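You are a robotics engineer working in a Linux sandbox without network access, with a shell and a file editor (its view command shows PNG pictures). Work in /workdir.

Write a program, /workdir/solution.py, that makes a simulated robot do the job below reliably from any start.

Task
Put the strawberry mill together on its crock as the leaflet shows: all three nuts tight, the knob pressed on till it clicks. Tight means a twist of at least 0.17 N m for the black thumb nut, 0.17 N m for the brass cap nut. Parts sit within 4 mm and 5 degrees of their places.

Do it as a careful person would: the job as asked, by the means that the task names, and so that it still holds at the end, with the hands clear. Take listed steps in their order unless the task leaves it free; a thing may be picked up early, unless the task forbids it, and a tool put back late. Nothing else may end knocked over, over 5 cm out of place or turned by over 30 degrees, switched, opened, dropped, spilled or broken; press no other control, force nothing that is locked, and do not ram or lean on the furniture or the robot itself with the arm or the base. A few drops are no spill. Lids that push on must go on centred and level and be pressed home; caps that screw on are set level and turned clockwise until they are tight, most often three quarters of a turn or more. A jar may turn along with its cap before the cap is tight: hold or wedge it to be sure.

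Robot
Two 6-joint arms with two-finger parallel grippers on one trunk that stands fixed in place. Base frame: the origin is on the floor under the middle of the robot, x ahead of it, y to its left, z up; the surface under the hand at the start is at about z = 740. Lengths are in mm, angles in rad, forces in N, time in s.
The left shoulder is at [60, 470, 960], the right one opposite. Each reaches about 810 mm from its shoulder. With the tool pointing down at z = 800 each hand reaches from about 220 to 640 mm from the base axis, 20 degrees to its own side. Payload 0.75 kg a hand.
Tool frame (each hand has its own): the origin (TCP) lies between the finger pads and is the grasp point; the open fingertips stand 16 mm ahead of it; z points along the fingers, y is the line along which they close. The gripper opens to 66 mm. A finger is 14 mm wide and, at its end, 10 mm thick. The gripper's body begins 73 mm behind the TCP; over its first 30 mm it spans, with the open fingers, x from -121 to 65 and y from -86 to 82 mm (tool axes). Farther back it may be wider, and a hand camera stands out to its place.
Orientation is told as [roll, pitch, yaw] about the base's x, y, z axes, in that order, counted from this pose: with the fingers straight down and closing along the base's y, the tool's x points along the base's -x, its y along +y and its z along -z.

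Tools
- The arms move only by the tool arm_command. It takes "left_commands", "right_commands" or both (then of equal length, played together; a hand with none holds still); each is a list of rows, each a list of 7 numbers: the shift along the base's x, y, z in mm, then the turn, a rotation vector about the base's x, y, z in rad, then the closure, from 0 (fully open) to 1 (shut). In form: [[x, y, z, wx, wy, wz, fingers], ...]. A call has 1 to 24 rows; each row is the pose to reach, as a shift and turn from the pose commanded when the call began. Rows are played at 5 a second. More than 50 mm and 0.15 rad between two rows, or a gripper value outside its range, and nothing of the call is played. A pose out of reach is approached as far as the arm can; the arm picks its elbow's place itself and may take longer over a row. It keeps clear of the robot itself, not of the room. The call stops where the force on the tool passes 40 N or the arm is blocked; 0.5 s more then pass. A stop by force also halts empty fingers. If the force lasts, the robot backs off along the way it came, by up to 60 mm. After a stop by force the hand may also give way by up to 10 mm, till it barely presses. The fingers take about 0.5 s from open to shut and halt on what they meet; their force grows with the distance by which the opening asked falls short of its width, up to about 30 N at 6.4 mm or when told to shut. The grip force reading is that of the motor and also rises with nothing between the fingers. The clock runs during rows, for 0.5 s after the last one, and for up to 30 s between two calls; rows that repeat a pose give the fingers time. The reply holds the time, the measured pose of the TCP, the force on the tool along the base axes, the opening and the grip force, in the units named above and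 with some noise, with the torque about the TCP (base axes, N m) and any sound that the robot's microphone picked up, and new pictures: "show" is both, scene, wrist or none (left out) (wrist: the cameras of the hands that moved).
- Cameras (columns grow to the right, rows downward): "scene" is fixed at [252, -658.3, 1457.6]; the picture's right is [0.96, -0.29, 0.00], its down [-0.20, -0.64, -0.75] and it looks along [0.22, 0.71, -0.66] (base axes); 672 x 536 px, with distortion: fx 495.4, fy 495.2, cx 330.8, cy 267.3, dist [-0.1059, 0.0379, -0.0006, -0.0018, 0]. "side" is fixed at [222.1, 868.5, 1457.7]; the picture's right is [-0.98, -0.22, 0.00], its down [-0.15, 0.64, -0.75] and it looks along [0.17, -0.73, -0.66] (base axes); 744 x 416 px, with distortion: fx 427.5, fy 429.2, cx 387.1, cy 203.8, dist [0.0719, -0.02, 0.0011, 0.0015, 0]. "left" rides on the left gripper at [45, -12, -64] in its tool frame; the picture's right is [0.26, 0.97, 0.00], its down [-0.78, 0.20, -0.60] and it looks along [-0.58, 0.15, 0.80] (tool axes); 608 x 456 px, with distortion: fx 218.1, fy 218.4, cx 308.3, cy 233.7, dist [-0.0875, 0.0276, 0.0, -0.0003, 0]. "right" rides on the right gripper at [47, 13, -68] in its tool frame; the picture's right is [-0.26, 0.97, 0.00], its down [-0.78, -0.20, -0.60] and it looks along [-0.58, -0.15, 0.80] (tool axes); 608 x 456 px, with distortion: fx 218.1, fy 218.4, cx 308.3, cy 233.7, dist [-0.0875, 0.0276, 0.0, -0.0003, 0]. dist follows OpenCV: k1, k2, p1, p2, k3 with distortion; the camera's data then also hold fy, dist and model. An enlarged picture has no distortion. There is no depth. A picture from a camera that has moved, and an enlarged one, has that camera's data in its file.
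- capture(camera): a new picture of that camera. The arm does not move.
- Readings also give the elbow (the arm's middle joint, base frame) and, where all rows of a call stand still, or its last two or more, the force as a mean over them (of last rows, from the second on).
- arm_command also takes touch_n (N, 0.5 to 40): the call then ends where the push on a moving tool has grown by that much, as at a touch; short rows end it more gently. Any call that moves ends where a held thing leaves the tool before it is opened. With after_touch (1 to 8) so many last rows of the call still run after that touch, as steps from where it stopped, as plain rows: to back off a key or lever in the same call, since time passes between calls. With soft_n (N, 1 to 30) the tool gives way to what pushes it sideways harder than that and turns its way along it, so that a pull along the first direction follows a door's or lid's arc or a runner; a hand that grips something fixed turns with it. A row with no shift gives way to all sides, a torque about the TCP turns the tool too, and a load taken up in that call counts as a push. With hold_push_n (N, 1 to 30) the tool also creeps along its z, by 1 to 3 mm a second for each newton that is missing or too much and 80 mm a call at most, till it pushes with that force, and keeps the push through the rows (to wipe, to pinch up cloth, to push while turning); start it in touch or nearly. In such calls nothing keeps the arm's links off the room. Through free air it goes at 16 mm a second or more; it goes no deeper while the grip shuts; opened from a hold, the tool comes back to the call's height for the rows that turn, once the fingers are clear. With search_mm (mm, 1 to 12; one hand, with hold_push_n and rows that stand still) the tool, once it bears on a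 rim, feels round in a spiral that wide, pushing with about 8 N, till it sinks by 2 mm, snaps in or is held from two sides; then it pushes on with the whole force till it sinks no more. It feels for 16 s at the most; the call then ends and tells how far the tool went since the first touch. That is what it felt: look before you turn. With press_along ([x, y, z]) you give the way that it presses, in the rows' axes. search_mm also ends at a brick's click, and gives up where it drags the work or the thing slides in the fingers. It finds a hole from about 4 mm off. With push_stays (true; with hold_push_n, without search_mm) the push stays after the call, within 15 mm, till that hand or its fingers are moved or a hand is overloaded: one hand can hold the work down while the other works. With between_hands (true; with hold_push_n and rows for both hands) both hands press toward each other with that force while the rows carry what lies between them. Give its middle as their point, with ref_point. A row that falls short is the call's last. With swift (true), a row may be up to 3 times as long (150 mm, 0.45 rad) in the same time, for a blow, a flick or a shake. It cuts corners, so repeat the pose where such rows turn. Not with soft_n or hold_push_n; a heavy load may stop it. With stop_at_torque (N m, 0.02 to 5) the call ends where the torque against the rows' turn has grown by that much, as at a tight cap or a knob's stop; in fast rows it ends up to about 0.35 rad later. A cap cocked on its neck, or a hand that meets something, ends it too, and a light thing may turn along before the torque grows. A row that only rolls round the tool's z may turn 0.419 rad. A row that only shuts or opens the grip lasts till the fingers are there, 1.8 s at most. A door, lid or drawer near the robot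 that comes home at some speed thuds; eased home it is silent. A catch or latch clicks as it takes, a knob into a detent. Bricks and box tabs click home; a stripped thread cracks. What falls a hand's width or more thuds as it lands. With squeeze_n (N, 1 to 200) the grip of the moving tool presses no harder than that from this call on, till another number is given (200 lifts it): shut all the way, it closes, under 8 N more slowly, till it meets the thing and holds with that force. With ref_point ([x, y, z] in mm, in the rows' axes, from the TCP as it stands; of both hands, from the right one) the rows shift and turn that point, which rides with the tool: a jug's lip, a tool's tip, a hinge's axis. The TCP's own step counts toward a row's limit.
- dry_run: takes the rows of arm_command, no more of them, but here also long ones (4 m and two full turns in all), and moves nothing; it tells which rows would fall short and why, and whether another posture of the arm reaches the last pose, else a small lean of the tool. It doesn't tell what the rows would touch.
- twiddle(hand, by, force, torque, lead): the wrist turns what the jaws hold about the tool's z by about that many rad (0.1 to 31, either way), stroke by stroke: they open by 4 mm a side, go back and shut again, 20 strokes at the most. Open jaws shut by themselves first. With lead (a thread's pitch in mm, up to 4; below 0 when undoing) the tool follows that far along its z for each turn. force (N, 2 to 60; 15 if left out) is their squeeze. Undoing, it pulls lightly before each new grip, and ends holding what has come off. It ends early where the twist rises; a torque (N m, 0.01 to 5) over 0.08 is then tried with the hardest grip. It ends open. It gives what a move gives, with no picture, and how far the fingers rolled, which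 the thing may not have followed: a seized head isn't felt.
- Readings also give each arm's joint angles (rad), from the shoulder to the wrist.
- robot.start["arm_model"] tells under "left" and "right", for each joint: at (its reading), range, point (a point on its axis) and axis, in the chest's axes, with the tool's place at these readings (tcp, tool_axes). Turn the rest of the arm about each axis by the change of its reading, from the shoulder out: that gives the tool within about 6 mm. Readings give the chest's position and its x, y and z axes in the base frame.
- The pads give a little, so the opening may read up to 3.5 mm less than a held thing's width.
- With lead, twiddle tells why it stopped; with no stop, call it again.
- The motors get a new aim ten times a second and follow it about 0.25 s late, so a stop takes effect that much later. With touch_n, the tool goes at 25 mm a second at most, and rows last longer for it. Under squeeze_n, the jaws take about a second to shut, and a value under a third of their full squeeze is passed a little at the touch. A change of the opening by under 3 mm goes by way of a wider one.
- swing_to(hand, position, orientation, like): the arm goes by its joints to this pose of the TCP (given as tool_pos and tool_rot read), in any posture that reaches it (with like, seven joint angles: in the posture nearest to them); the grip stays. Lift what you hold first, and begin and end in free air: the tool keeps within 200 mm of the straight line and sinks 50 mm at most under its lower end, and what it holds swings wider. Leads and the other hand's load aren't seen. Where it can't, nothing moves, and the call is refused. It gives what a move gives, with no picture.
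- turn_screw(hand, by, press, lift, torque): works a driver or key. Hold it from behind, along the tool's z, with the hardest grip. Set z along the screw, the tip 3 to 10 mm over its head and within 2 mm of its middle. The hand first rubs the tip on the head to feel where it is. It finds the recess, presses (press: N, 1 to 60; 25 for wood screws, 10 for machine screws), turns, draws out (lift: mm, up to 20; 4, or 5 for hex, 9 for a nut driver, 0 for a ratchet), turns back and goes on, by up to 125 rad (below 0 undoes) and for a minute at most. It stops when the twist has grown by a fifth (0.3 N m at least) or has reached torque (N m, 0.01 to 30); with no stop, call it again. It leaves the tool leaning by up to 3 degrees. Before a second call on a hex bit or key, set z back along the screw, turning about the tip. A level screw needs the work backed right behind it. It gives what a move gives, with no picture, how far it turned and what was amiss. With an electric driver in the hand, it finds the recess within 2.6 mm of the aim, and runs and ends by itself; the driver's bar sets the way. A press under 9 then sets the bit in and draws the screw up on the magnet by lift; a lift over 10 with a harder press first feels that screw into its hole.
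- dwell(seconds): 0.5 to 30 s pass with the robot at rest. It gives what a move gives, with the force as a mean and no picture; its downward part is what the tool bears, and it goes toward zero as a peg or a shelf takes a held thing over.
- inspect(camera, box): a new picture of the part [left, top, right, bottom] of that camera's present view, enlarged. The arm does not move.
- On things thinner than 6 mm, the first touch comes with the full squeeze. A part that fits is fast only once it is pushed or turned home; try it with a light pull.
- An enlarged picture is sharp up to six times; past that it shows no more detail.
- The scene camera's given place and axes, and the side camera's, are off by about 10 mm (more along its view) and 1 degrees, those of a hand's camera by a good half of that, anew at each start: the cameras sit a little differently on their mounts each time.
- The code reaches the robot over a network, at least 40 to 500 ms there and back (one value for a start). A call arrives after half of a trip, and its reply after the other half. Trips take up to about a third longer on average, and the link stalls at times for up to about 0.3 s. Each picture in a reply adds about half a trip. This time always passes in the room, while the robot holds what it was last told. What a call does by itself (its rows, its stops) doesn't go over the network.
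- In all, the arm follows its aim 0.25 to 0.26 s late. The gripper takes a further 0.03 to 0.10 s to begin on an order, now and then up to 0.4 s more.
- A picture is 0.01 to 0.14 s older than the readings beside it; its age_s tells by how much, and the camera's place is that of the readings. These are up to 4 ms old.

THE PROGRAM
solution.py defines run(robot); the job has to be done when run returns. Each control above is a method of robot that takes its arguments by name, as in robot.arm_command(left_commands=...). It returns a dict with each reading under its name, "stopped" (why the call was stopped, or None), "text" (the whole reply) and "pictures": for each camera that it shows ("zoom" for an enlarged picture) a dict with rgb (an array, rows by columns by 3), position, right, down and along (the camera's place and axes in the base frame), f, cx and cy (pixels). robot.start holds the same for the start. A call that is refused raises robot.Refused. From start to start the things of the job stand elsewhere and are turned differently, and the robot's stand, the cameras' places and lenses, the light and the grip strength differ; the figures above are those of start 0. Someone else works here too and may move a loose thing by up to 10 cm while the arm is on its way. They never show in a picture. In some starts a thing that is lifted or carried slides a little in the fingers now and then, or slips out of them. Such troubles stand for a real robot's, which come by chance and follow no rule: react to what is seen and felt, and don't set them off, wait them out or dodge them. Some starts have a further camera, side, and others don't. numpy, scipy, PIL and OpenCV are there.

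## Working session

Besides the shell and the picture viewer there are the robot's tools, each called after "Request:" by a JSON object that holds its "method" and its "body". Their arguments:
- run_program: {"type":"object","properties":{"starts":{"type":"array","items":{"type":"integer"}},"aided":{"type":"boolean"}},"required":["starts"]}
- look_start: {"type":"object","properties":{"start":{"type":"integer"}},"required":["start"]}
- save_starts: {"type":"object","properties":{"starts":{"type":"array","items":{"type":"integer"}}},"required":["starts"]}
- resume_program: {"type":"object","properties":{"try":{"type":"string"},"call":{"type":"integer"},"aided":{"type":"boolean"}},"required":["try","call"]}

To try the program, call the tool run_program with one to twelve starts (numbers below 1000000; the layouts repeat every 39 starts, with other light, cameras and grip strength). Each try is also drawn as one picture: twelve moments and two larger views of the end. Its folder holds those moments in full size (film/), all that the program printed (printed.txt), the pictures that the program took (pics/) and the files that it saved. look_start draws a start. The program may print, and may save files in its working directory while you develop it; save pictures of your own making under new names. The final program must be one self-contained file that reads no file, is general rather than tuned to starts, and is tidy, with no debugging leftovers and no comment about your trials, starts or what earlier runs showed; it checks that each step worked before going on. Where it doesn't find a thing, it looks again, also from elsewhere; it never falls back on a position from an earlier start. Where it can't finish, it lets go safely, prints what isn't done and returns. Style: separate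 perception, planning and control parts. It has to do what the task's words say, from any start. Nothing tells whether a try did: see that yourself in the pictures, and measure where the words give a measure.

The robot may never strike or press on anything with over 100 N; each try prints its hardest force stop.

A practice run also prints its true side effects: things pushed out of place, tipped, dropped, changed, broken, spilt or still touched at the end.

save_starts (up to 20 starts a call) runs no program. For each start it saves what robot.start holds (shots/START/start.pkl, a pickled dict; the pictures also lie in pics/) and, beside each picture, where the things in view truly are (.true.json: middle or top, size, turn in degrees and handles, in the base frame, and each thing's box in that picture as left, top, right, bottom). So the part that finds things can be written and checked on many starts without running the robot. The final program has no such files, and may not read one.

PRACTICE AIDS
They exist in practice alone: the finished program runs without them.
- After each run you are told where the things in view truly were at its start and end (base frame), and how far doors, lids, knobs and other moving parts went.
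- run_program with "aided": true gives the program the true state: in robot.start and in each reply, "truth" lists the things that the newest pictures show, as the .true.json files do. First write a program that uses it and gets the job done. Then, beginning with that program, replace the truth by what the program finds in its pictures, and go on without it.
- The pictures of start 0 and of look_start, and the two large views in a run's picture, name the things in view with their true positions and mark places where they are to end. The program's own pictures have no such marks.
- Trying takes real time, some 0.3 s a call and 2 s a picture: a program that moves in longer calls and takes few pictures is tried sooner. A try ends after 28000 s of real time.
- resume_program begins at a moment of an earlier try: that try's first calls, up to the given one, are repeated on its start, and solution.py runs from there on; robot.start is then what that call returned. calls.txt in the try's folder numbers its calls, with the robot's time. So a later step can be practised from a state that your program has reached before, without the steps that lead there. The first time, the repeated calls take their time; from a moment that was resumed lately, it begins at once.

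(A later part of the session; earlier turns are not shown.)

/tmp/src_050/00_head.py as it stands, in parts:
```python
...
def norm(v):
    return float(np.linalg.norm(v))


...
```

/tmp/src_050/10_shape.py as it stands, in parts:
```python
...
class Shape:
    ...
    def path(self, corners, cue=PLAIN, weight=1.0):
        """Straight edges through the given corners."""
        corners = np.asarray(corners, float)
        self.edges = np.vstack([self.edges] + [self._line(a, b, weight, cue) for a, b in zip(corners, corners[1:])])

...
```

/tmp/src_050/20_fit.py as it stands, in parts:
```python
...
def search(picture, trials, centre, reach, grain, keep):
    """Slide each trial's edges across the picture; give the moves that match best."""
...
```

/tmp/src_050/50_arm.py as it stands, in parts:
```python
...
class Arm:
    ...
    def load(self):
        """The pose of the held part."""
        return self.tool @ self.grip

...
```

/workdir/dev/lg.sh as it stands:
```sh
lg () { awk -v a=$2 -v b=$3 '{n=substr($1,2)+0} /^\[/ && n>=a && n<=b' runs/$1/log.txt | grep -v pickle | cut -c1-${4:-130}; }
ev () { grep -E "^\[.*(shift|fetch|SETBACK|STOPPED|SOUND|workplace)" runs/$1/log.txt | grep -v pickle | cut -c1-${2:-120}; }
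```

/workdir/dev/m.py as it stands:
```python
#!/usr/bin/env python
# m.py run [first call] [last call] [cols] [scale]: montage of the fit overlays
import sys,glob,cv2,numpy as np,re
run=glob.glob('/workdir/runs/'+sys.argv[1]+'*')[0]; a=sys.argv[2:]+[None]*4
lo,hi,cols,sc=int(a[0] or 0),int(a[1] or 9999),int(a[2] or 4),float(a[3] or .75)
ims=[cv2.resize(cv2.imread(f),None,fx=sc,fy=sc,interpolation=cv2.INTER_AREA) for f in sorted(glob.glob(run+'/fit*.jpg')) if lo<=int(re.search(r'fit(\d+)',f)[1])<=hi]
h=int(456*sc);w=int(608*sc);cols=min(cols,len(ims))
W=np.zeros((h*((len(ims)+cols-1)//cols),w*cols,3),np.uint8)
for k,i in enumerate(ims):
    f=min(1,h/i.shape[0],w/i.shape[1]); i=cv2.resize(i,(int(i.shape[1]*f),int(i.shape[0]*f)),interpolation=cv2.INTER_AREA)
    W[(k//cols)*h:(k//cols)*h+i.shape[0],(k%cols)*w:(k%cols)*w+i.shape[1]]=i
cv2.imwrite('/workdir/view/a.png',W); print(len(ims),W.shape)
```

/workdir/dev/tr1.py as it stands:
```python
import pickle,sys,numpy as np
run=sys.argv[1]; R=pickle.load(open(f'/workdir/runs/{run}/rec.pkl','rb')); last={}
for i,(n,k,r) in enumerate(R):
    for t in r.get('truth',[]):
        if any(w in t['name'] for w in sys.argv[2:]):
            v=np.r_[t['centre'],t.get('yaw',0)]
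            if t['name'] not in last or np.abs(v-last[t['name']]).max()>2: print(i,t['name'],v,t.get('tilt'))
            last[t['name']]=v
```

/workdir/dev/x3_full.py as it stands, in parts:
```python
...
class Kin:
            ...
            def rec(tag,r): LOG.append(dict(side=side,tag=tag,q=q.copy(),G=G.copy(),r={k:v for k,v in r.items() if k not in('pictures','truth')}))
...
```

```bash
cd /workdir; source dev/lg.sh; lg 051_start124 170 301 150 | grep -vE "hover|down |at [0-9]" | head -70; python dev/tr1.py 051_start124 sieve | tail -12; python dev/m.py 051_start124 195 260 4 0.7
```

```text
[175] lowered hopper -0.4
[181] locate crock 0.55 325 [ 0.4 -1.5 -0.8  0.2 -0.3  0.2] 0.14
[181] locate hopper 0.61 400 [0.4 0.7 0.3 0.1 0.2 0.3] 0.23
[181] seated hopper 0.55 0.61 [-0.44 -0.61  0.25] 0.21 0.33 [('hopper', [431.0, 180.0, 831.0], 15.0, 0, [800.0, 863.0])]
[181] checkpoint hop t 319.3 cpu 46 MB 259 03:42
[181] fetch sieve left 0.1 0.0 33 33
[184] locate sieve 0.72 400 [-0.2  0.2 -0.4  0.1 -0.1 -0. ] 0.17
[186] locate sieve 0.7 400 [-0.  -0.2 -0.1  0.2 -0.1 -0. ] 0.12
[195] shut 10.9 11
[197] locate sieve 0.69 399 [ 0.7 -1.5 -0.3  0.3 -0.2  0. ] 0.18
[197] grip 10.9 [ 1.64 -0.2  21.96] [-0.2 -0.3]
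[199] STOPPED arm_command stopped in row 13 (left hand): the held thing left the tool; the commanded pose is now the measured one
[199] SETBACK sieve the sieve slipped out of the fingers 
[207] locate sieve 0.51 400 [-2.2  2.1 -0.3 -0.4  1.1 -0.8] 0.55
[208] locate hopper 0.61 400 [-0.   0.1  0.7  0.2  0.2  0. ] 0.19
[208] fetch sieve left 0.09 0.0 33 33
[211] locate sieve 0.49 400 [ 1.   0.  -2.8 -0.5  0.2  0. ] 0.19
[213] locate sieve 0.44 391 [-0.1  0.2 -1.2 -0.7  0.2 -0. ] 0.15
[215] shut 0.2 11
[217] SETBACK sieve the sieve is not where it was 
[223] locate sieve 0.52 400 [-2.   2.1 -1.2 -0.7  0.9 -0.5] 0.5
[224] locate hopper 0.62 400 [ 0.1  0.1 -0.1  0.  -0.  -0. ] 0.22
[224] fetch sieve left 0.09 0.0 33 33
[227] locate sieve 0.48 400 [ 0.3 -0.9 -2.8 -0.5  0.1  0. ] 0.18
[229] locate sieve 0.44 400 [-0.2 -0.1 -0.9  0.3 -0.6  0. ] 0.15
[231] shut 0.0 11
[233] SETBACK sieve the sieve is not where it was 
[239] locate sieve 0.51 400 [-2.   1.9 -1.3 -0.6  0.6 -5.9] 0.51
[240] locate hopper 0.6 400 [ 0.1 -0.  -0.1  0.  -0.  -0. ] 0.19
[240] fetch sieve left 0.14 0.0 33 33
[243] locate sieve 0.47 400 [ 1.2  0.4 -2.4 -0.1  0.3  0. ] 0.18
[245] locate sieve 0.42 400 [ 0.3  0.1 -1.4 -0.2  0.  -0. ] 0.15
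[247] shut 0.0 11
[249] SETBACK sieve the sieve is not where it was 
[255] locate sieve 0.49 400 [-2.4  1.9 -1.3 -0.7  0.7  0.5] 0.46
[256] locate hopper 0.61 400 [-0.3  0.  -0.   0.1  0.1 -0. ] 0.19
[256] fetch sieve left 0.13 0.0 33 33
[259] locate sieve 0.44 400 [-0.1 -1.5 -1.1 -1.6  1.3 -0. ] 0.18
[261] locate sieve 0.45 400 [-0.2 -0.2 -1.9 -0.7  0.5 -0. ] 0.15
[263] shut 0.0 11
[265] SETBACK sieve the sieve is not where it was 
[271] locate sieve 0.49 400 [-2.   1.8 -1.  -0.7  0.7  0.1] 0.49
[272] locate hopper 0.62 400 [ 0.1 -0.1  0.3 -0.  -0.   0. ] 0.21
[272] fetch sieve left 0.22 0.0 33 33
[275] locate sieve 0.5 400 [ 2.3  0.9 -2.8 -0.2  0.2  0. ] 0.19
[277] locate sieve 0.42 392 [ 0.   0.1 -1.2 -0.1  0.2  0. ] 0.15
[279] shut 0.0 11
[281] SETBACK sieve the sieve is not where it was 
[287] locate sieve 0.51 400 [-1.9  2.1 -1.2 -0.8  0.8  0.2] 0.49
[288] locate hopper 0.61 400 [ 0.2  0.2 -0.2  0.   0.   0. ] 0.19
[288] fetch sieve left 0.22 0.0 33 33
[291] locate sieve 0.44 400 [ 0.2 -3.4 -1.3  0.3  1.3 -0. ] 0.19
[293] locate sieve 0.52 400 [ 0.3 -0.  -2.2 -0.2  0.5 -0. ] 0.16
[295] shut 0.0 11
[297] SETBACK sieve the sieve is not where it was 
0 sieve disc [472. 439. 754.  93.] 0
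196 sieve disc [473. 437. 779.  93.] 0
198 sieve disc [472. 437. 804.  93.] 0
199 sieve disc [480. 313. 755. -85.] 156
16 (1276, 1700, 3)
```

View /workdir/view/a.png

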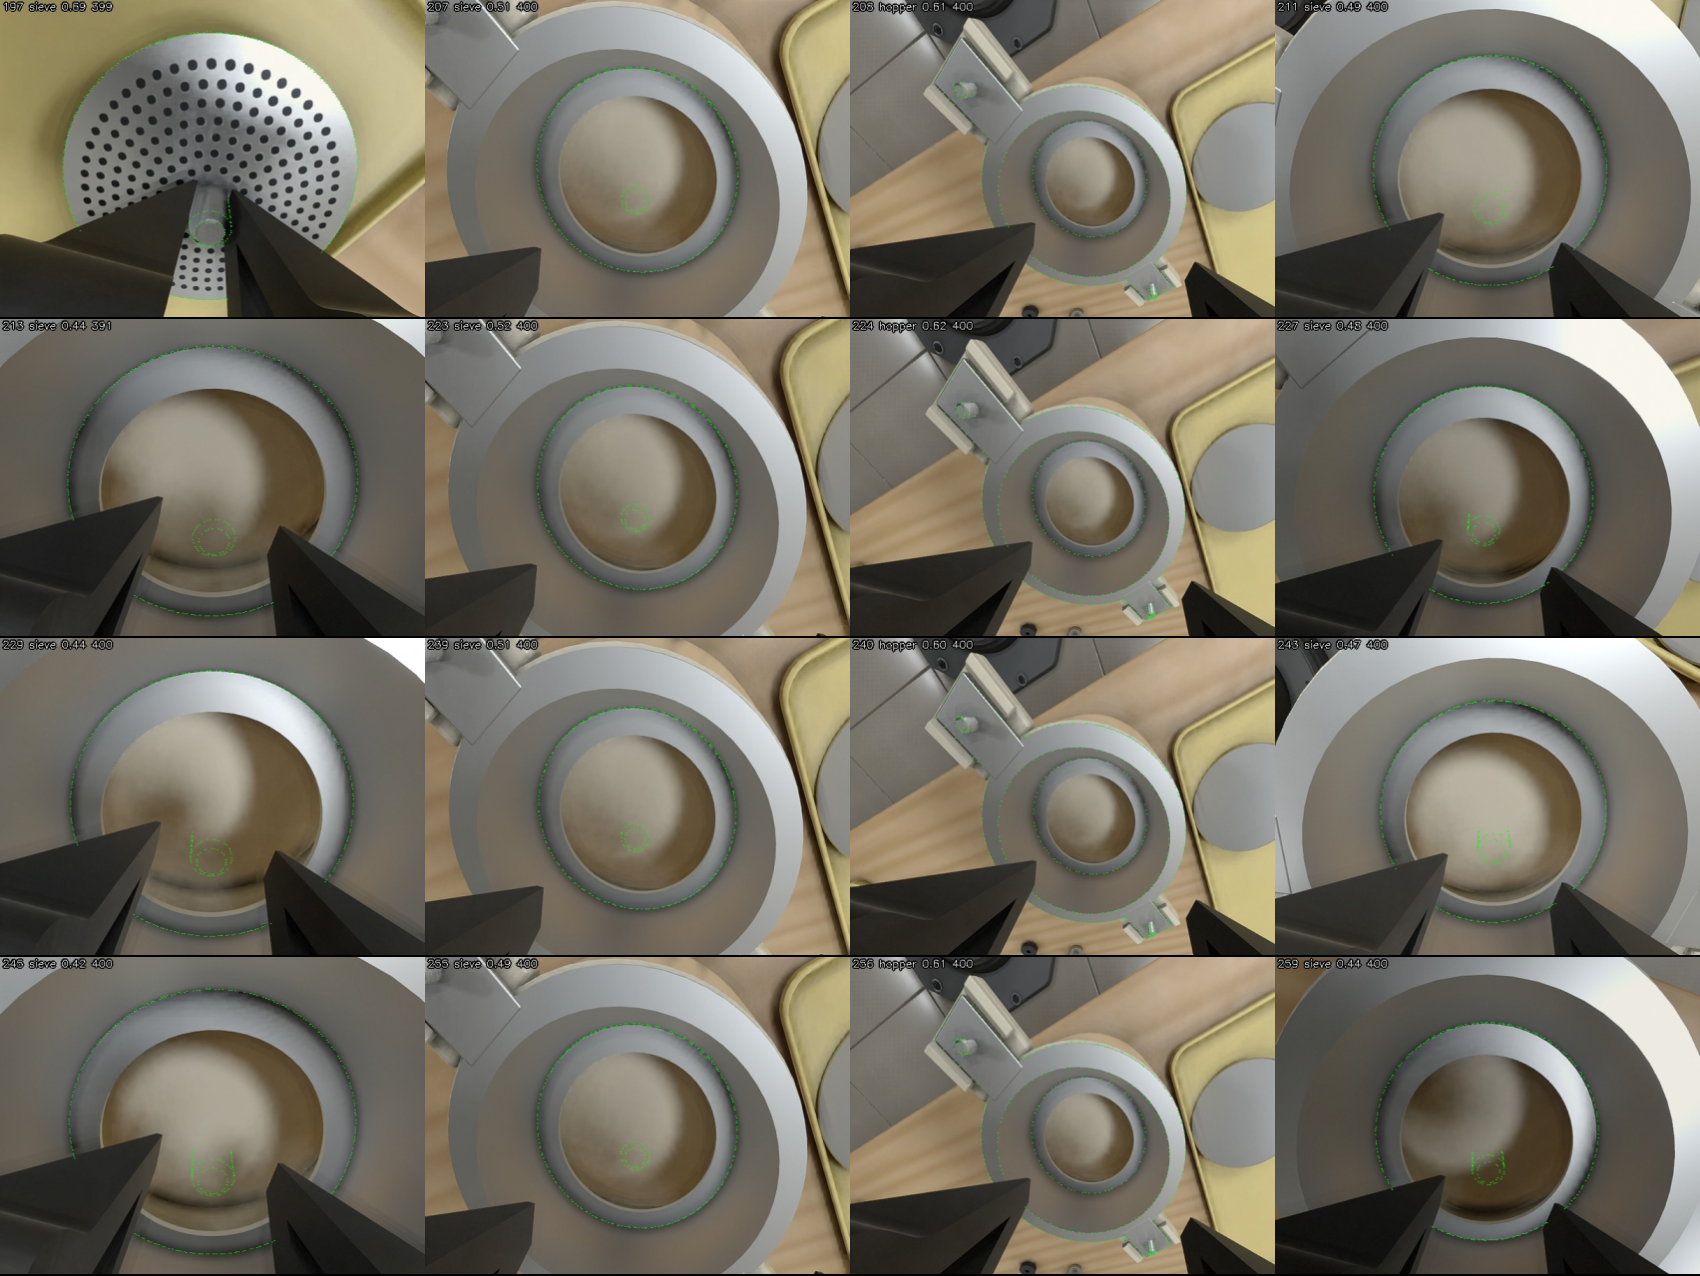

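```bash
cd /workdir && cat > dev/sl1.py <<'E'
import glob,pickle,re,os,numpy as np
N={'stoneware crock':'crock','mill hopper':'hopper','sieve disc':'sieve','mill paddle':'paddle','red bridge bar':'bar','mill crank':'crank','black thumb nut':'nut','brass cap nut':'cap','red crank knob':'knob'}
runs=[d for d in sorted(glob.glob('/workdir/runs/0*')) if os.path.basename(d)>='039' and os.path.exists(d+'/rec.pkl')]; n=0
for d in runs:
    R=pickle.load(open(d+'/rec.pkl','rb')); n+=1
    for i,(nm,k,r) in enumerate(R):
        if r.get('stopped') and 'left the tool' in r['stopped']:
            side='left' if 'left hand' in r['stopped'] else 'right'; tcp=np.array(r[side+'_tool_pos'])
            j=i-1
            while side+'_tool_pos' not in R[j][2]: j-=1
            p=np.array(R[j][2][side+'_tool_pos'])
            before=[t for q in R[max(i-3,0):i] for t in q[2].get('truth',[]) if t['name'] in N and t['name']!='stoneware crock']
            if not before: continue
            t0=min(before[::-1],key=lambda t:np.linalg.norm(np.array(t['centre'])-p+(0,0,20))+(100 if t['foot_top_z'][0]<750 else 0))
            after=[t for q in R[i:i+14] for t in q[2].get('truth',[]) if t['name']==t0['name']]
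            t1=min(after[::-1],key=lambda t:np.linalg.norm(np.array(t['centre'][:2])-tcp[:2])//20) if after else None
            print(os.path.basename(d),i,N[t0['name']],re.search(r'row (\d+)',r['stopped']).group(1),'/',len(k[side+'_commands']),'from z',p[2].round(),'to',tcp[2].round(),'moved',np.linalg.norm(tcp-p).round(),'-> tilt',t1 and t1['tilt'],'foot',t1 and t1['foot_top_z'][0],'away',t1 and np.linalg.norm(np.array(t1['centre'][:2])-tcp[:2]).round())
print(n)
E
python dev/sl1.py; cat src/15_parts.py | sed -n 1,173p
```

```text
040_start11 906 cap 21 / 24 from z 886.0 to 882.0 moved 17.0 -> tilt 3 foot 866.0 away 15.0
040_start11 981 cap 23 / 24 from z 887.0 to 883.0 moved 18.0 -> tilt 3 foot 866.0 away 14.0
040_start11 1055 cap 24 / 24 from z 885.0 to 881.0 moved 19.0 -> tilt 3 foot 866.0 away 15.0
040_start12 882 crank 1 / 1 from z 784.0 to 784.0 moved 1.0 -> tilt 0 foot 740.0 away 6.0
040_start12 930 crank 1 / 1 from z 783.0 to 784.0 moved 0.0 -> tilt 0 foot 740.0 away 2.0
040_start12 1071 cap 8 / 8 from z 784.0 to 783.0 moved 83.0 -> tilt 0 foot 740.0 away 29.0


def crock_shape():
    s = Shape(1.5, np.pi)
    s.ring(69, 105, COOL, skip=lambda x, y: abs(y) < 22)
    s.ring(62.8, 105, -BRIGHT)
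    s.wall(69, 8, 69, 100, weight=0.5)
    s.lathe([(0, 0), (63, 0), (69, 6), (69, 105), (65.9, 106), (62.8, 105), (62.8, 6), (0, 6)])
    ridge = [(14.35, 106), (17.35, 110.6), (21.9, 110.5)]
    for k in (1, -1):
        s.path([(k * 101.9, -k * 19, 102.8), (k * 101.9, k * 19, 102.8)], COOL, 2)
        s.prism(rectangle(k * 64, k * 101.5, -20.6, 20.6), 94, 104.5)
        for j in (1, -1):
            for y, z in ridge:
                s.path([(k * 76.5, j * y, z), (k * 99.5, j * y, z)], weight=2)
            for x in (76, 99.9):
                s.path([(k * x, j * y, z) for y, z in ridge], weight=2)
            s.hull([(k * x, j * y, z) for x in (76, 99.9) for y, z in ridge + [(14.5, 104), (19, 104)]])
    return s


def hopper_shape():
    s = Shape(1.5, np.pi)
    s.ring(68, 49, COOL, skip=lambda x, y: abs(y) < 15)
    s.ring(57.7, 49, -COOL)
    s.ring(46.65, 2.9, COOL)
    s.ring(36.8, 2.9, -COOL)
    s.ring(68, 45.2, weight=0.3, skip=lambda x, y: abs(y) < 15)
    s.lathe([(36.8, 0), (48.7, 0), (60.5, 45.2), (68, 45.2), (68, 49), (57.7, 49), (46.65, 2.9), (36.8, 2.9)])
    for k in (1, -1):
        s.outline([(k * 66.5, -k * 13.3), (k * 99.8, -k * 13.3), (k * 99.8, k * 13.3), (k * 66.5, k * 13.3)],
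                  48.6, COOL, closed=False)
        s.prism(rectangle(k * 63, k * 99.8, -13.3, 13.3), 45.2, 48.6)
        s.pin(3, 48.6, 62.8, 0.9, at=(k * STUD_X, 0))
    return s


def sieve_shape():
    s = Shape(0.8)
    s.ring(44.8, 3, COOL)
    s.ring(44.8, 0, weight=0.3)
    s.rod(44.8, 0, 3)
    s.pin(6, 3, 21, 1.8)
    return s


def paddle_shape():
    s = Shape(0.7, np.pi)
    s.ring(10.3, 24)
    s.wall(10.3, 6, 10.3, 24, weight=0.5)
    s.rod(10.3, 0, 24)
    s.wall(6, 24, 6, 52)
    s.ring(6, 52, weight=0.5)
    s.rod(6, 0, 52)
    corners = hexagon(9.6, -30 * DEG)
    s.outline(corners, 60)
    s.prism(corners, 51, 60)
    for x, y in corners:
        s.path([(x, y, 52), (x, y, 60)])
    s.pin(2.85, 60, 67, 0.8)
    for start in (0, np.pi):
        rim = np.c_[arc(42, start, start + 120.5 * DEG, 13), np.linspace(3, 19, 13)]
        hub = rim * (0.25, 0.25, 1)
        s.path([hub[0], *rim, hub[-1]], DARK)
        for k in range(0, 12, 2):
            patch = np.vstack([rim[k:k + 3], hub[k:k + 3]])
            s.hull(np.vstack([patch - (0, 0, 0.5), patch - (0, 0, 3)]))
    return s


def bar_shape():
    s = Shape(1.0, np.pi)
    holes = [(0, 0, 6.95), (STUD_X, 0, 3.95), (-STUD_X, 0, 3.95)]
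    for z, weight in ((6, 1.0), (0, 0.6)):
        for k in (1, -1):
            s.outline([(-k * 100, -k * 12.9), (k * 100, -k * 12.9)], z, RED, 0.4 * weight, closed=False)
            s.outline([(k * 100, -k * 12.9), (k * 100, k * 12.9)], z, RED, 1.5 * weight, closed=False)
        for x, y, radius in holes:
            s.ring(radius, z, -RED, 1.5, at=(x, y))
    s.prism(rectangle(-100, 100, -13, 13), 0, 6, holes)
    return s


def nut_shape():
    s = Shape(0.5)
    s.ring(12.1, 14, COOL)
    s.ring(3.25, 14, DARK)
    s.wall(12.4, 4.4, 12.4, 13.5, DARK)
    s.ring(12.4, 4.4, DARK, 0.5)
    s.lathe([(0, 0), (8, 0), (8, 4.4), (12.4, 4.4), (12.4, 14), (0, 14)])
    return s


def drum_shape(radius, height, cue):
    """A plain upright cylinder with a chamfered top."""
    s = Shape(0.5)
    s.ring(radius - 1.2, height)
    s.ring(radius, height - 1.2, cue, 0.6)
    s.wall(radius, 0.5, radius, height - 1.2, cue)
    s.ring(radius, 0.5, cue, 0.5)
    s.lathe([(0, 0), (radius, 0), (radius, height - 1.2), (radius - 1.2, height), (0, height)])
    return s


def crank_shape():
    """The origin lies in the hexagon hole, and x points to the pin."""
    s = Shape(0.6, 2 * np.pi)
    half = arc(8.1, 0, 88.6 * DEG, 5, (58.0, 1.1)) + arc(5.25, 88.6 * DEG, np.pi, 5, (-5.9, 5.6))
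    corners = half + [(x, -y) for x, y in half[::-1]]
    s.outline(corners, 8, COOL)
    s.outline(corners, 0, weight=0.3)
    s.outline(hexagon(10.35, 30 * DEG), 8, -COOL)
    s.prism(corners, 0, 8, [(0, 0, 5.4)])
    s.pin(4.0, 8, 26, 1.7, at=(CRANK_ARM, 0))
    return s


def peg_shape(radius, height, chamfer):
    s = Shape(0.25)
    s.pin(radius, 0, height, chamfer)
    return s


def tray_shape(depth, rests):
    """A tray, with x along its long side; rests holds the wooden pieces on it as (outline, height)."""
    s = Shape(3.0, 2 * np.pi)
    x, y = TRAY_HALF
    s.prism(rectangle(-x, x, -y, y), 0, TRAY_FLOOR)
    for k in (1, -1):
        s.prism(rectangle(k * (x - RIM), k * x, -y, y), 0, depth)
        s.prism(rectangle(-x, x, k * (y - RIM), k * y), 0, depth)
    for corners, height in rests:
        s.prism(corners, 0, height)
    return s


def leaflet_shape():
    """The board that leans back; the origin is the middle of its foot."""
    s = Shape(3.0, 2 * np.pi)
    s.hull([(x, y, z) for x, z in ((0, 0), (195, 0), (195, 268), (0, 6)) for y in (-215, 215)])
    return s


def finger_shape(side):
    """One finger of the shut gripper, in the tool's frame; side is the sign of its y."""
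    front, rear, outer = (8.35, 0, 16), (-1.55, 0, 16), (8.35, 1.6, 16)
    front_root, rear_root, outer_root = (18.3, 5.3, -35), (-22.4, 5.75, -45), (18.7, 23.9, -35)
    mirror = np.array([1, side, 1.0])
    s = Shape(0.8)
    s.path(np.array([front, rear]) * mirror, weight=3)
    for a, b, share in ((rear, rear_root, 0.7), (outer, outer_root, 0.6)):
        s.path(np.array([a, a + share * np.subtract(b, a)]) * mirror)
    s.hull(np.array([front, rear, outer, (-1.55, 1.6, 16), front_root, rear_root, outer_root, (-22.4, 26, -45),
                     (21, 7, -44), (21, 26, -44), (18, 7, -60), (18, 26, -60), (-22, 7, -60), (-22, 26, -60)]) * mirror)
    return s


STUD_X = 86.0
CRANK_ARM = 56.0
TRAY_HALF, TRAY_FLOOR, RIM = np.array([160.0, 120.0]), 4.0, 5.0
SHAPES = dict(crock=crock_shape(), hopper=hopper_shape(), sieve=sieve_shape(), paddle=paddle_shape(),
              bar=bar_shape(), nut=nut_shape(), crank=crank_shape(),
              cap=drum_shape(11.5, 17, WARM), knob=drum_shape(11, 34, RED))
SHAPES.update({'left tray': tray_shape(18, [(rectangle(-90, -80, -65, -55), 20)]),
               'right tray': tray_shape(16, [(rectangle(x - 6, x + 6, 0, 100), 16) for x in (-50, 50)]
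                                        + [(rectangle(x - 6, x + 6, -85, -35), 16) for x in (65, 95)]),
               'leaflet': leaflet_shape(), 'second nut': SHAPES['nut']})
SHAPES.update({'stud': peg_shape(3, 8.2, 0.9), 'thread': peg_shape(2.85, 7.4, 0.8), 'sieve pin': peg_shape(6, 18, 1.8)})
FINGERS = {side: finger_shape(side) for side in (1, -1)}


def fingers_at(tool, gap):
    return [Body(shape, tool @ pose((0, side * gap / 2, 0))) for side, shape in FINGERS.items()]Traceback (most recent call last):
  File "/workdir/dev/sl1.py", line 17, in <module>
    print(os.path.basename(d),i,N[t0['name']],re.search(r'row (\d+)',r['stopped']).group(1),'/',len(k[side+'_commands']),'from z',p[2].round(),'to',tcp[2].round(),'moved',np.linalg.norm(tcp-p).round(),'-> tilt',t1 and t1['tilt'],'foot',t1 and t1['foot_top_z'][0],'away',t1 and np.linalg.norm(np.array(t1['centre'][:2])-tcp[:2]).round())
                                                                                                    ~^^^^^^^^^^^^^^^^^^
KeyError: 'right_commands'
```

```bash
cd /workdir && sed -i "s/len(k\[side+'_commands'\])/len(k.get('left_commands') or k.get('right_commands'))/; s/side='left' if 'left hand' in r\['stopped'\] else 'right'/side='left' if 'left_commands' in k else 'right'/" dev/sl1.py; python dev/sl1.py | tail -n +7
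```

```text
040_start16 793 nut 1 / 1 from z 1010.0 to 1010.0 moved 0.0 -> tilt 0 foot 855.0 away 626.0
040_start21 876 cap 23 / 24 from z 885.0 to 886.0 moved 10.0 -> tilt 1 foot 865.0 away 15.0
040_start22 627 nut 11 / 24 from z 875.0 to 875.0 moved 6.0 -> tilt 1 foot 857.0 away 39.0
041_start16 715 crank 1 / 14 from z 806.0 to 806.0 moved 1.0 -> tilt 0 foot 740.0 away 13.0
041_start22 162 hopper 5 / 5 from z 952.0 to 989.0 moved 37.0 -> tilt 0 foot 800.0 away 98.0
047_start45 795 nut 1 / 1 from z 1016.0 to 1016.0 moved 0.0 -> tilt 0 foot 855.0 away 608.0
047_start58 119 hopper 7 / 7 from z 932.0 to 960.0 moved 66.0 -> tilt 0 foot 800.0 away 27.0
047_start58 270 bar 10 / 24 from z 791.0 to 805.0 moved 59.0 -> tilt 0 foot 756.0 away 41.0
047_start61 119 hopper 1 / 1 from z 831.0 to 832.0 moved 1.0 -> tilt 0 foot 744.0 away 82.0
048_start79 713 nut 1 / 1 from z 1018.0 to 1018.0 moved 0.0 -> tilt 0 foot 855.0 away 580.0
049_start83 280 bar 17 / 20 from z 798.0 to 807.0 moved 185.0 -> tilt 6 foot 740.0 away 64.0
049_start88 199 sieve 11 / 14 from z 787.0 to 798.0 moved 281.0 -> tilt 10 foot 742.0 away 133.0
049_start90 336 bar 1 / 1 from z 779.0 to 779.0 moved 1.0 -> tilt 0 foot 740.0 away 34.0
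049_start91 750 crank 8 / 24 from z 785.0 to 785.0 moved 48.0 -> tilt 0 foot 744.0 away 53.0
050_start100 620 nut 1 / 1 from z 1010.0 to 1010.0 moved 0.0 -> tilt 0 foot 855.0 away 242.0
050_start102 169 hopper 11 / 21 from z 824.0 to 890.0 moved 238.0 -> tilt 0 foot 744.0 away 206.0
050_start95 659 crank 11 / 24 from z 793.0 to 788.0 moved 139.0 -> tilt 12 foot 743.0 away 76.0
050_start95 759 crank 1 / 1 from z 1011.0 to 1011.0 moved 0.0 -> tilt 8 foot 849.0 away 356.0
050_start96 683 crank 8 / 11 from z 782.0 to 901.0 moved 185.0 -> tilt 0 foot 740.0 away 136.0
051_start117 235 bar 1 / 16 from z 823.0 to 823.0 moved 1.0 -> tilt 0 foot 756.0 away 5.0
051_start124 199 sieve 13 / 13 from z 816.0 to 936.0 moved 284.0 -> tilt 156 foot 721.0 away 137.0
107
```

```bash
cd /workdir && source dev/lg.sh; for r in 051_start103 051_start105 051_start125; do echo $r; grep -E "\] (nudge|stroke|holding)" runs/$r/log.txt | awk '/holding/{f=1} f' | cut -d' ' -f2- | tr '\n' ';' | cut -c1-1500; echo; done; cat dev/tw2.py | head -30; n=$(grep -n "do not get" runs/051_start120/log.txt | cut -d: -f1); sed -n $((n-6)),$((n+8))p runs/051_start120/log.txt | cut -c1-140
```

```text
051_start103
holding 17.9;stroke False True -0.84 0.07 0.16;stroke False True -1.32 0.08 0.17;stroke False True -1.81 0.2 0.29;nudge -1.83 0.28 0.37;nudge -1.87 0.19 0.28;nudge -1.9 0.18 0.27;nudge -1.93 0.18 0.27;nudge -1.96 0.18 0.27;nudge -1.99 0.19 0.28;nudge -2.02 0.23 0.32;nudge -2.05 0.15 0.24;nudge -2.08 0.25 0.34;nudge -2.11 0.21 0.3;

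051_start105
holding 18.2;stroke False True -1.06 0.12 0.22;stroke False True -1.64 0.08 0.18;stroke False False -1.96 -0.36 -0.26;nudge -1.96 0.17 0.27;nudge -1.99 0.19 0.29;nudge -2.02 0.18 0.28;nudge -2.06 0.23 0.33;nudge -2.09 0.17 0.27;nudge -2.11 0.21 0.31;nudge -2.15 0.22 0.32;nudge -2.17 0.19 0.29;nudge -2.21 0.23 0.33;nudge -2.23 0.22 0.32;

051_start125
holding 18.1;stroke False True -0.66 0.07 0.17;stroke False True -1.19 0.14 0.24;stroke False True -1.72 0.31 0.41;nudge -1.75 0.43 0.53;nudge -1.78 0.22 0.32;nudge -1.81 0.18 0.28;nudge -1.85 0.27 0.37;nudge -1.87 0.2 0.3;nudge -1.91 0.18 0.28;nudge -1.93 0.26 0.36;nudge -1.96 0.22 0.32;nudge -1.99 0.25 0.35;nudge -2.02 0.26 0.36;

import pickle,sys,glob,numpy as np
for f in sorted(glob.glob('runs/039_start*/rec.pkl')+glob.glob('runs/040_start*/rec.pkl')):
    R=pickle.load(open(f,'rb')); out=[]
    for side in('left','right'):
        G={}
        for i,(n,k,r) in enumerate(R):
            if n!='arm_command' or f'{side}_commands' not in k or r['stopped']: continue
            rows=np.array(k[f'{side}_commands'])
            if np.abs(rows[:,:3]).max()>0.5 or np.abs(rows[:,5]).max()<0.3: continue
            nxt=R[i+1] if i+1<len(R) else None
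            q0=R[i-1][2].get(f'{side}_joint angles'); q1=r[f'{side}_joint angles']
            if q0 is None: continue
            way='cw' if q1[-1]<q0[-1] else 'acw'
            key=way+('_open' if rows[-1,6]<1 else '_cap' if r[f'{side}_finger_gap']<21.0 else '_nut')+('F' if k.get('swift') else '')
            G.setdefault(key,[]).append(r[f'{side}_ft_torque'][2])
        if G: out.append(side[0]+' '+' '.join(f'{k}:{np.median(v):.2f}±{np.std(v):.2f}({len(v)})' for k,v in sorted(G.items()) if len(v)>2))
    print(f.split('/')[1][-7:],' | '.join(out).replace('0.','.'))
[890] checkpoint cap t 1425.6 cpu 89 MB 263 04:07
[890] fetch knob right 0.61 0.0 44 44
[893] locate knob 0.71 359 [-0.4 -0.3  0.5 -0.  -0.1 -0. ] 0.12
[894] at 14 [ 0.7  0.3 -0.3  0.   0.4 -0. ]
[895] locate knob 0.71 387 [-0.2  0.2 -0.   0.1  0.   0. ] 0.09
[903] at 0 [ 0.6  0.7  3.8  0.4 -0.1  0. ]
[903] SETBACK knob the fingers do not get to the knob 
[906] fetch knob right 0.61 0.0 44 44
[909] locate knob 0.64 388 [ 0.3 -0.  -0.2 -0.1 -0.  -0. ] 0.12
[912] at 14 [-0.5  0.6 -1.3  0.1 -0.2 -0.3]
[913] locate knob 0.71 387 [-0.   0.1  0.2 -0.1  0.1  0. ] 0.1
[915] at 0 [ 0.2 -0.4 -0.1 -0.1  0.1  0. ]
[916] shut 20.0 22
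[918] locate knob 0.66 376 [-0.8  0.5  0.2  0.   0.  -0. ] 0.13
[918] grip 20.0 [ 0.64 -0.1  27.35] [ 0.2 -0. ]
```

```bash
cd /workdir; wc -l src/*.py; cat src/80_fitting.py
```

```text
   136 src/00_head.py
   188 src/10_shape.py
   173 src/15_parts.py
   352 src/20_fit.py
   162 src/25_map.py
   127 src/30_kinematics.py
    91 src/32_calibrate.py
   550 src/40_plan.py
   261 src/50_arm.py
   290 src/60_skills.py
   175 src/70_scout.py
   305 src/80_fitting.py
   225 src/85_fastening.py
    99 src/90_job.py
  3134 total


# =============================================================================
# Putting parts on the mill
# =============================================================================

class Seat:
    """Where a part belongs, and how it gets there."""

    def __init__(self, base, offset, turns, lean, rise, align, play, force, slack):
        self.base, self.offset = base, offset   # the part that it sits on, and its place on that part
        self.turns = turns                      # in how many turns it fits
        self.lean = lean                        # how far the hand that brings it may lean
        self.rise, self.align = rise, align     # the heights at which it arrives and at which it is lined up
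        self.play = play                        # how far off it may be and still go in
        self.force, self.slack = force, slack   # the push that takes it home, and how high it may then stand


SEATS = {'hopper': Seat('crock', (0, 0, 60), 2, ANY_LEAN, 60, 10, 1.5, 3, 3.0),
         'sieve': Seat('hopper', (0, 0, 3), 24, 25 * DEG, 62, 8, 1.5, 3, 3.0),
         'paddle': Seat('sieve', (0, 0, 3), 24, 25 * DEG, 62, 21, 1.3, 3, 3.5),
         'bar': Seat('hopper', (0, 0, 48.6), 2, ANY_LEAN, 36, 25, 0.9, 8, 3.0),
         'nut': Seat('hopper', (STUD_X, 0, 54.6), 24, 0, 45, 11, 1.0, 3, 6.0),
         'second nut': Seat('hopper', (-STUD_X, 0, 54.6), 24, 0, 45, 11, 1.0, 3, 6.0),
         'crank': Seat('paddle', (0, 0, 52), 6, ANY_LEAN, 28, 11, 0.6, 2, 3.0),
         'cap': Seat('paddle', (0, 0, 60), 24, 0, 42, 11, 1.0, 3, 6.0),
         'knob': Seat('crank', (CRANK_ARM, 0, 8), 24, 0, 62, 22, 1.0, 3, 14.0)}
# Where to try in turn to get a part in, in units of its play; before some tries the hand looks anew.
PECKS = [size * heading(k * 144 * DEG + size) for k, size in enumerate([0] * 3 + [1] * 5 + [0] + [1.7] * 5)]
NEW_LOOKS = (0, 2, 8)
ROLL_LIMIT = 2.8
BINDING = 0.15          # the rise in torque at which a turn stops, in N m


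class Fitter(Scout):
    """Fetches parts and sets them in their places."""

    def __init__(self, robot):
        super().__init__(robot)
        self.undone = list(SEATS)

    def seats(self, name):
        seat = SEATS[name]
        base = self.world.frame(seat.base)
        return [base @ standing(*seat.offset, 2 * np.pi * k / seat.turns) for k in range(seat.turns)]

    def seat_for(self, name, frame):
        """Of the part's seats, the one that is turned most like a pose."""
        best = max(self.seats(name), key=lambda seat: seat[:3, 0] @ frame[:3, 0])
        return best @ standing(0, 0, 0, yaw_of(inverse(best) @ frame)) if SEATS[name].turns > 6 else best

    def arrange(self, clear_of=None):
        """Drag the crock to where an upright hand reaches all its threads, or else out of a part's way."""
        for _ in range(4):
            plan = self.planner.workplace(self.undone, self.mill, clear_of)
            if plan is None:
                return
            goal, in_the_way = plan
            way = np.linspace(self.world.frame('crock')[:3, 3], goal[:3, 3], 10)
            for name in in_the_way:
                transfer = self.planner.aside(name, self.planner.nearest(goal[:3, 3]), way)
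                if transfer:
                    self.shift(transfer)
            hold = self.planner.drag(goal, self.mill)
            if hold is None:
                raise Setback('the crock cannot be taken by an ear')
            self.drag(hold)

    def free(self, name):
        """Drag the mill away from a part that it hems in, and move that part into the open; True if it was moved."""
        before = self.world.frame('crock')[:3, 3]
        self.arrange(name)
        way = np.linspace(before, self.world.frame('crock')[:3, 3], 10)
        transfer = self.planner.aside(name, self.planner.nearest(before), way)
        if transfer:
            self.shift(transfer)
        self.arrange()
        return transfer is not None

    def make_room(self, name):
        """Slide a part out of its corner, or take a neighbour away from it; False if neither can be done."""
        plan = self.planner.way_out(name)
        if plan:
            self.nudge(plan)
            return True
        avoid = [self.world.frame(other)[:3, 3] for other in (name, 'crock')]
        for other in self.planner.neighbours(name, self.mill):
            transfer = self.planner.aside(other, self.planner.nearest(avoid[1]), avoid)
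            if transfer:
                self.shift(transfer)
                return True
        return False

    def fetch(self, name):
        """Bring a part over its seat; give the last transfer."""
        seat = SEATS[name]
        for _ in range(4):
            if self.planner.finger_room(name) >= SCANT_ROOM or not self.make_room(name):
                break
        for _ in range(4):
            seats = self.seats(name)
            transfer = self.planner.next_leg(name, seats, seat.rise, seat.lean)
            if not transfer:
                if not (self.free(name) or self.make_room(name)):
                    break
            elif any(transfer.goal is goal for goal in seats):
                log('fetch', name, transfer.arm.side, transfer.cost, transfer.grasp.lean / DEG, transfer.pick.opening, transfer.place.opening)  #dev
                self.pick(transfer)
                self.travel(transfer.arm, shifted(transfer.goal, seat.rise * UP) @ inverse(transfer.arm.grip))
                return transfer
            else:
                self.shift(transfer)
        for other in self.planner.neighbours(name, self.mill):
            self.missing[other] = self.world.frame(other)[:3, 3]
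        self.lose(name, 'lies where no hand can take it')

    def sight_point(self, arm, body, point, doubt, blockers):
        """Where a point of a body truly is, from two pictures taken with the hand rolled round."""
        information, push = np.diag(np.array([8, 8, 1.5]) ** -2.0), np.zeros(3)
        for roll in (-0.3, ROLL_LIMIT):
            arm.roll_to(roll)
            fit = self.sight(arm, [body], doubt, [Body(SHAPES[arm.held], arm.load), *blockers])
            if fit.score > 0.35:
                found = carry(fit.move, point)
                ray = unit(found - fit.picture.eye)
                across = (np.eye(3) - np.outer(ray, ray)) / 0.25 ** 2
                information, push = information + across, push + across @ (found - point)
        if not push.any():
            raise Setback(f'the place for the {arm.held} is not to be seen')
        log('sighted', np.linalg.solve(information, push))  #dev
        return point + np.linalg.solve(information, push)

    def look_at_paddle(self, arm, yaw_doubt=4 * DEG):
        """See how the paddle is turned, and where its shaft stands as seen from here."""
        doubt = Doubt(4, 0.8, 0.4 * DEG, yaw_doubt)
        fit = self.sight(arm, [self.world.things['paddle']], doubt, self.in_view(arm, 'paddle'))
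        if fit.score > POOR_FIT:
            self.world.move(['paddle'], fit.move)

    def centre_paddle(self, *along):
        """Forget where the paddle was seen from nearby: the bar holds it in the middle of the hopper."""
        middle = carry(self.world.frame('hopper'), np.add(SEATS['sieve'].offset, SEATS['paddle'].offset))
        self.world.move(['paddle', *along], pose(middle - self.world.frame('paddle')[:3, 3]))

    def find_flats(self):
        """See how the paddle's hexagon is turned before the crank comes to hide it."""
        shaft = carry(self.world.frame('paddle'), SEATS['crank'].offset)
        arm = self.planner.nearest(shaft)
        arm.set_gap(FULL_GAP)
        if self.view_from(arm, shaft, 85, 5):
            self.look_at_mill(arm, Doubt(10, 5, 1 * DEG, 3 * DEG))
            self.centre_paddle()
            self.look_at_paddle(arm, np.pi)
            log('flats', yaw_of(self.world.frame('paddle')) / DEG, truths(['paddle']))  #dev

    def line_up_on_pin(self, arm, name, goal):
        """Hold a nut or the knob just over its pin; give the seat under the pin as it is seen."""
        things = self.world.things
        if name == 'knob':
            tip = carry(goal, (0, 0, 18))
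            seen = self.sight_point(arm, things['crank'], tip, Doubt(5, 2, 1 * DEG, 6 * DEG), [things['cap']])
        else:
            peg = Body(SHAPES['thread' if name == 'cap' else 'stud'], goal)
            tip, seen = peg.middle, self.sight_point(arm, peg, peg.middle, Doubt(5, 1), [])
        goal = standing(*(goal[:3, 3] + seen - tip), yaw_of(arm.load))
        self.check_grip(arm, SLIGHT_SLIDE)
        self.hover(arm, goal, SEATS[name].align + 1, 1)
        self.check_grip(arm, SLIGHT_SLIDE)
        if name in SCREWS and (norm(arm.grip[:2, 3]) > 2.5 or norm(arm.grip[:2, 2]) > 4.5 * DEG):
            raise Setback(f'the {name} sits askew in the fingers')
        return goal

    def line_up(self, arm, name):
        """Hold a part just over its seat; give the seat."""
        seat = SEATS[name]
        self.check_grip(arm, SLIDE)
        self.look_at_mill(arm, Doubt(10, 5, 1 * DEG, 3 * DEG))
        goal = self.seat_for(name, arm.load)
        self.hover(arm, goal, seat.rise, 2)
        if name in UPRIGHT:
            return self.line_up_on_pin(arm, name, goal)
        if name == 'crank':
            self.centre_paddle()
            self.look_at_paddle(arm)
        self.hover(arm, self.seat_for(name, arm.load), seat.align + (8 if name == 'crank' else 4), 1)
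        self.check_grip(arm, SLIGHT_SLIDE)
        if name == 'crank':
            self.look_at_paddle(arm)
        else:
            self.glance_at_mill(arm)
        return self.seat_for(name, arm.load)

    def catches(self, arm, goal, height):
        """Give a nut its first turn; True if it has taken the thread.  If not, the turn is undone."""
        start = arm.roll
        arm.roll_to(-ROLL_LIMIT, stop_at_torque=BINDING)
        now, aside = self.height(arm, goal), norm((arm.load - goal)[:2, 3])
        log('first turn', height, now, err(arm, goal))  #dev
        if aside < 4.2 and (0.6 < height - now < 3.3 or 1 < now < SEATS[arm.held].slack):
            return True
        arm.ease()
        arm.roll_to(start + 0.1)
        return False

    def insert(self, arm, name):
        """Get the held part into its place; give the seat."""
        seat, goal, height = SEATS[name], None, None
        for count, peck in enumerate(PECKS[::2] if name in SCREWS else PECKS):
            if count in NEW_LOOKS or name in SCREWS:
                if count:
                    arm.glide(shifted(arm.tool, (seat.rise - self.height(arm, goal)) * UP), step=12)
                goal, height = self.line_up(arm, name), seat.align
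            aim = shifted(goal, seat.play * peck)
            self.hover(arm, aim, height, 0.5 if seat.play > 1 else 0.3)
            height = self.lower(arm, aim, seat.force, 4.0)
            log('lowered', name, height)  #dev
            if self.catches(arm, goal, height) if name in SCREWS else height < seat.slack:
                return goal
            arm.ease()
            if height > seat.align + 12:
                break
            height += 3.5
        raise Setback(f'the {name} does not go in')

    def put_on(self, name):
        """Fetch a part and set it in its place; give the arm.  The fingers stay shut on a nut or the knob."""
        if name == 'crank':
            self.find_flats()
        transfer = self.fetch(name)
        arm = transfer.arm
        goal = self.insert(arm, name)
        if name in UPRIGHT:
            self.world.put(name, arm.load)
            arm.held = None
        else:
            if name in ('sieve', 'paddle'):
                # They have more play than the bar's holes allow for, so they are let go in the very middle.
                arm.ease()
                self.hover(arm, goal, self.height(arm, goal) + 2.2, 0.3)
            self.release(arm, transfer.place.opening, self.seats(name)[0] if name == 'hopper' else goal)
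            if name == 'crank':
                self.centre_paddle(name)
            self.check_seated(arm, name)
        self.mill.append(name)
        return arm

    def offset_on_mill(self, arm, name):
        """Where a part is seen from here, in the frame of its seat; None if it is not seen."""
        world, base = self.world, 'hopper' if 'hopper' in self.mill else 'crock'
        blockers = self.in_view(arm, base) + [world.things[name]]
        around = self.sight(arm, [world.things[base]], Doubt(8, 5, 1 * DEG, 5 * DEG), blockers)
        if around.score > POOR_FIT:
            world.move(self.mill + [name], around.move)
        goal = world.frame(name)
        if name == 'sieve':
            pin = Body(SHAPES['sieve pin'], goal @ pose((0, 0, 3)))
            fit = self.sight(arm, [pin], Doubt(5, 0.5), self.in_view(arm))
            fit.move = pose(carry(fit.move, pin.middle) - pin.middle)
        else:
            doubt = Doubt(6, 6, 5 * DEG, (30 if name in ('paddle', 'crank') else 4) * DEG)
            fit = self.sight(arm, [world.things[name]], doubt, self.in_view(arm), around.picture)
        off = inverse(goal) @ fit.move @ goal
        log('seated', name, around.score, fit.score, off[:3, 3], tilt_of(off) / DEG, yaw_of(off) / DEG, truths([name]))  #dev
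        return off if fit.score > POOR_FIT else None

    def check_seated(self, arm, name):
        """Look whether a part sits as it should on the mill.  The crank hangs a little till its cap is on."""
        world, off = self.world, None
        if name in ('hopper', 'bar', 'crank'):
            arm.set_gap(FULL_GAP)
        for distance, lean, roll in ((95, 5, 0), (110, 10, 70)):
            self.view_from(arm, carry(world.frame('crock'), (0, 0, 110)), distance, lean, roll=roll)
            off = self.offset_on_mill(arm, name)
            if (off is not None and norm(off[:2, 3]) < 3.8 and abs(off[2, 3]) < 4.5
                    and tilt_of(off) < (11 if name == 'crank' else 4) * DEG):
                shift = off[:2, 3] * (name in ('hopper', 'sieve'))
                world.put(name, world.frame(name) @ standing(*shift, 0, yaw_of(off) * (name != 'bar')))
                return
        if off is None:
            self.lose(name)
        world.put(name, world.frame(name) @ off)
        raise Setback(f'the {name} does not sit right')

    def find_on_mill(self, name):
        """Look for a part that was lost over its seat.  A nut or the knob that is on its pin joins the mill."""
        world, guess = self.world, self.seats(name)[0] @ pose((0, 0, 6))
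        arm, part = self.planner.nearest(guess[:3, 3]), Body(SHAPES[name], guess)
        world.things.pop(name, None)
        arm.set_gap(FULL_GAP)
        if not self.view_from(arm, part.middle, 130, 5):
            return False
        fit = self.sight(arm, [part], Doubt(20, 12, 20 * DEG, np.pi), self.in_view(arm))
        if fit.score < GOOD_FIT:
            return False
        world.put(name, levelled(name, fit.move @ guess))
        bodies, blockers = self.mill_in_view(arm)
        around = self.sight(arm, bodies, Doubt(12, 5, 1 * DEG, 5 * DEG), blockers + [world.things[name]])
        if around.score > POOR_FIT:
            world.move(self.mill, around.move)
        off = (inverse(self.seats(name)[0]) @ world.frame(name))[:3, 3]
        if name in UPRIGHT and norm(off[:2]) < 3.5 and off[2] < SEATS[name].slack + 3:
            self.mill.append(name)
        for found in (name, 'crock'):
            self.missing.pop(found, None)
        return True
```

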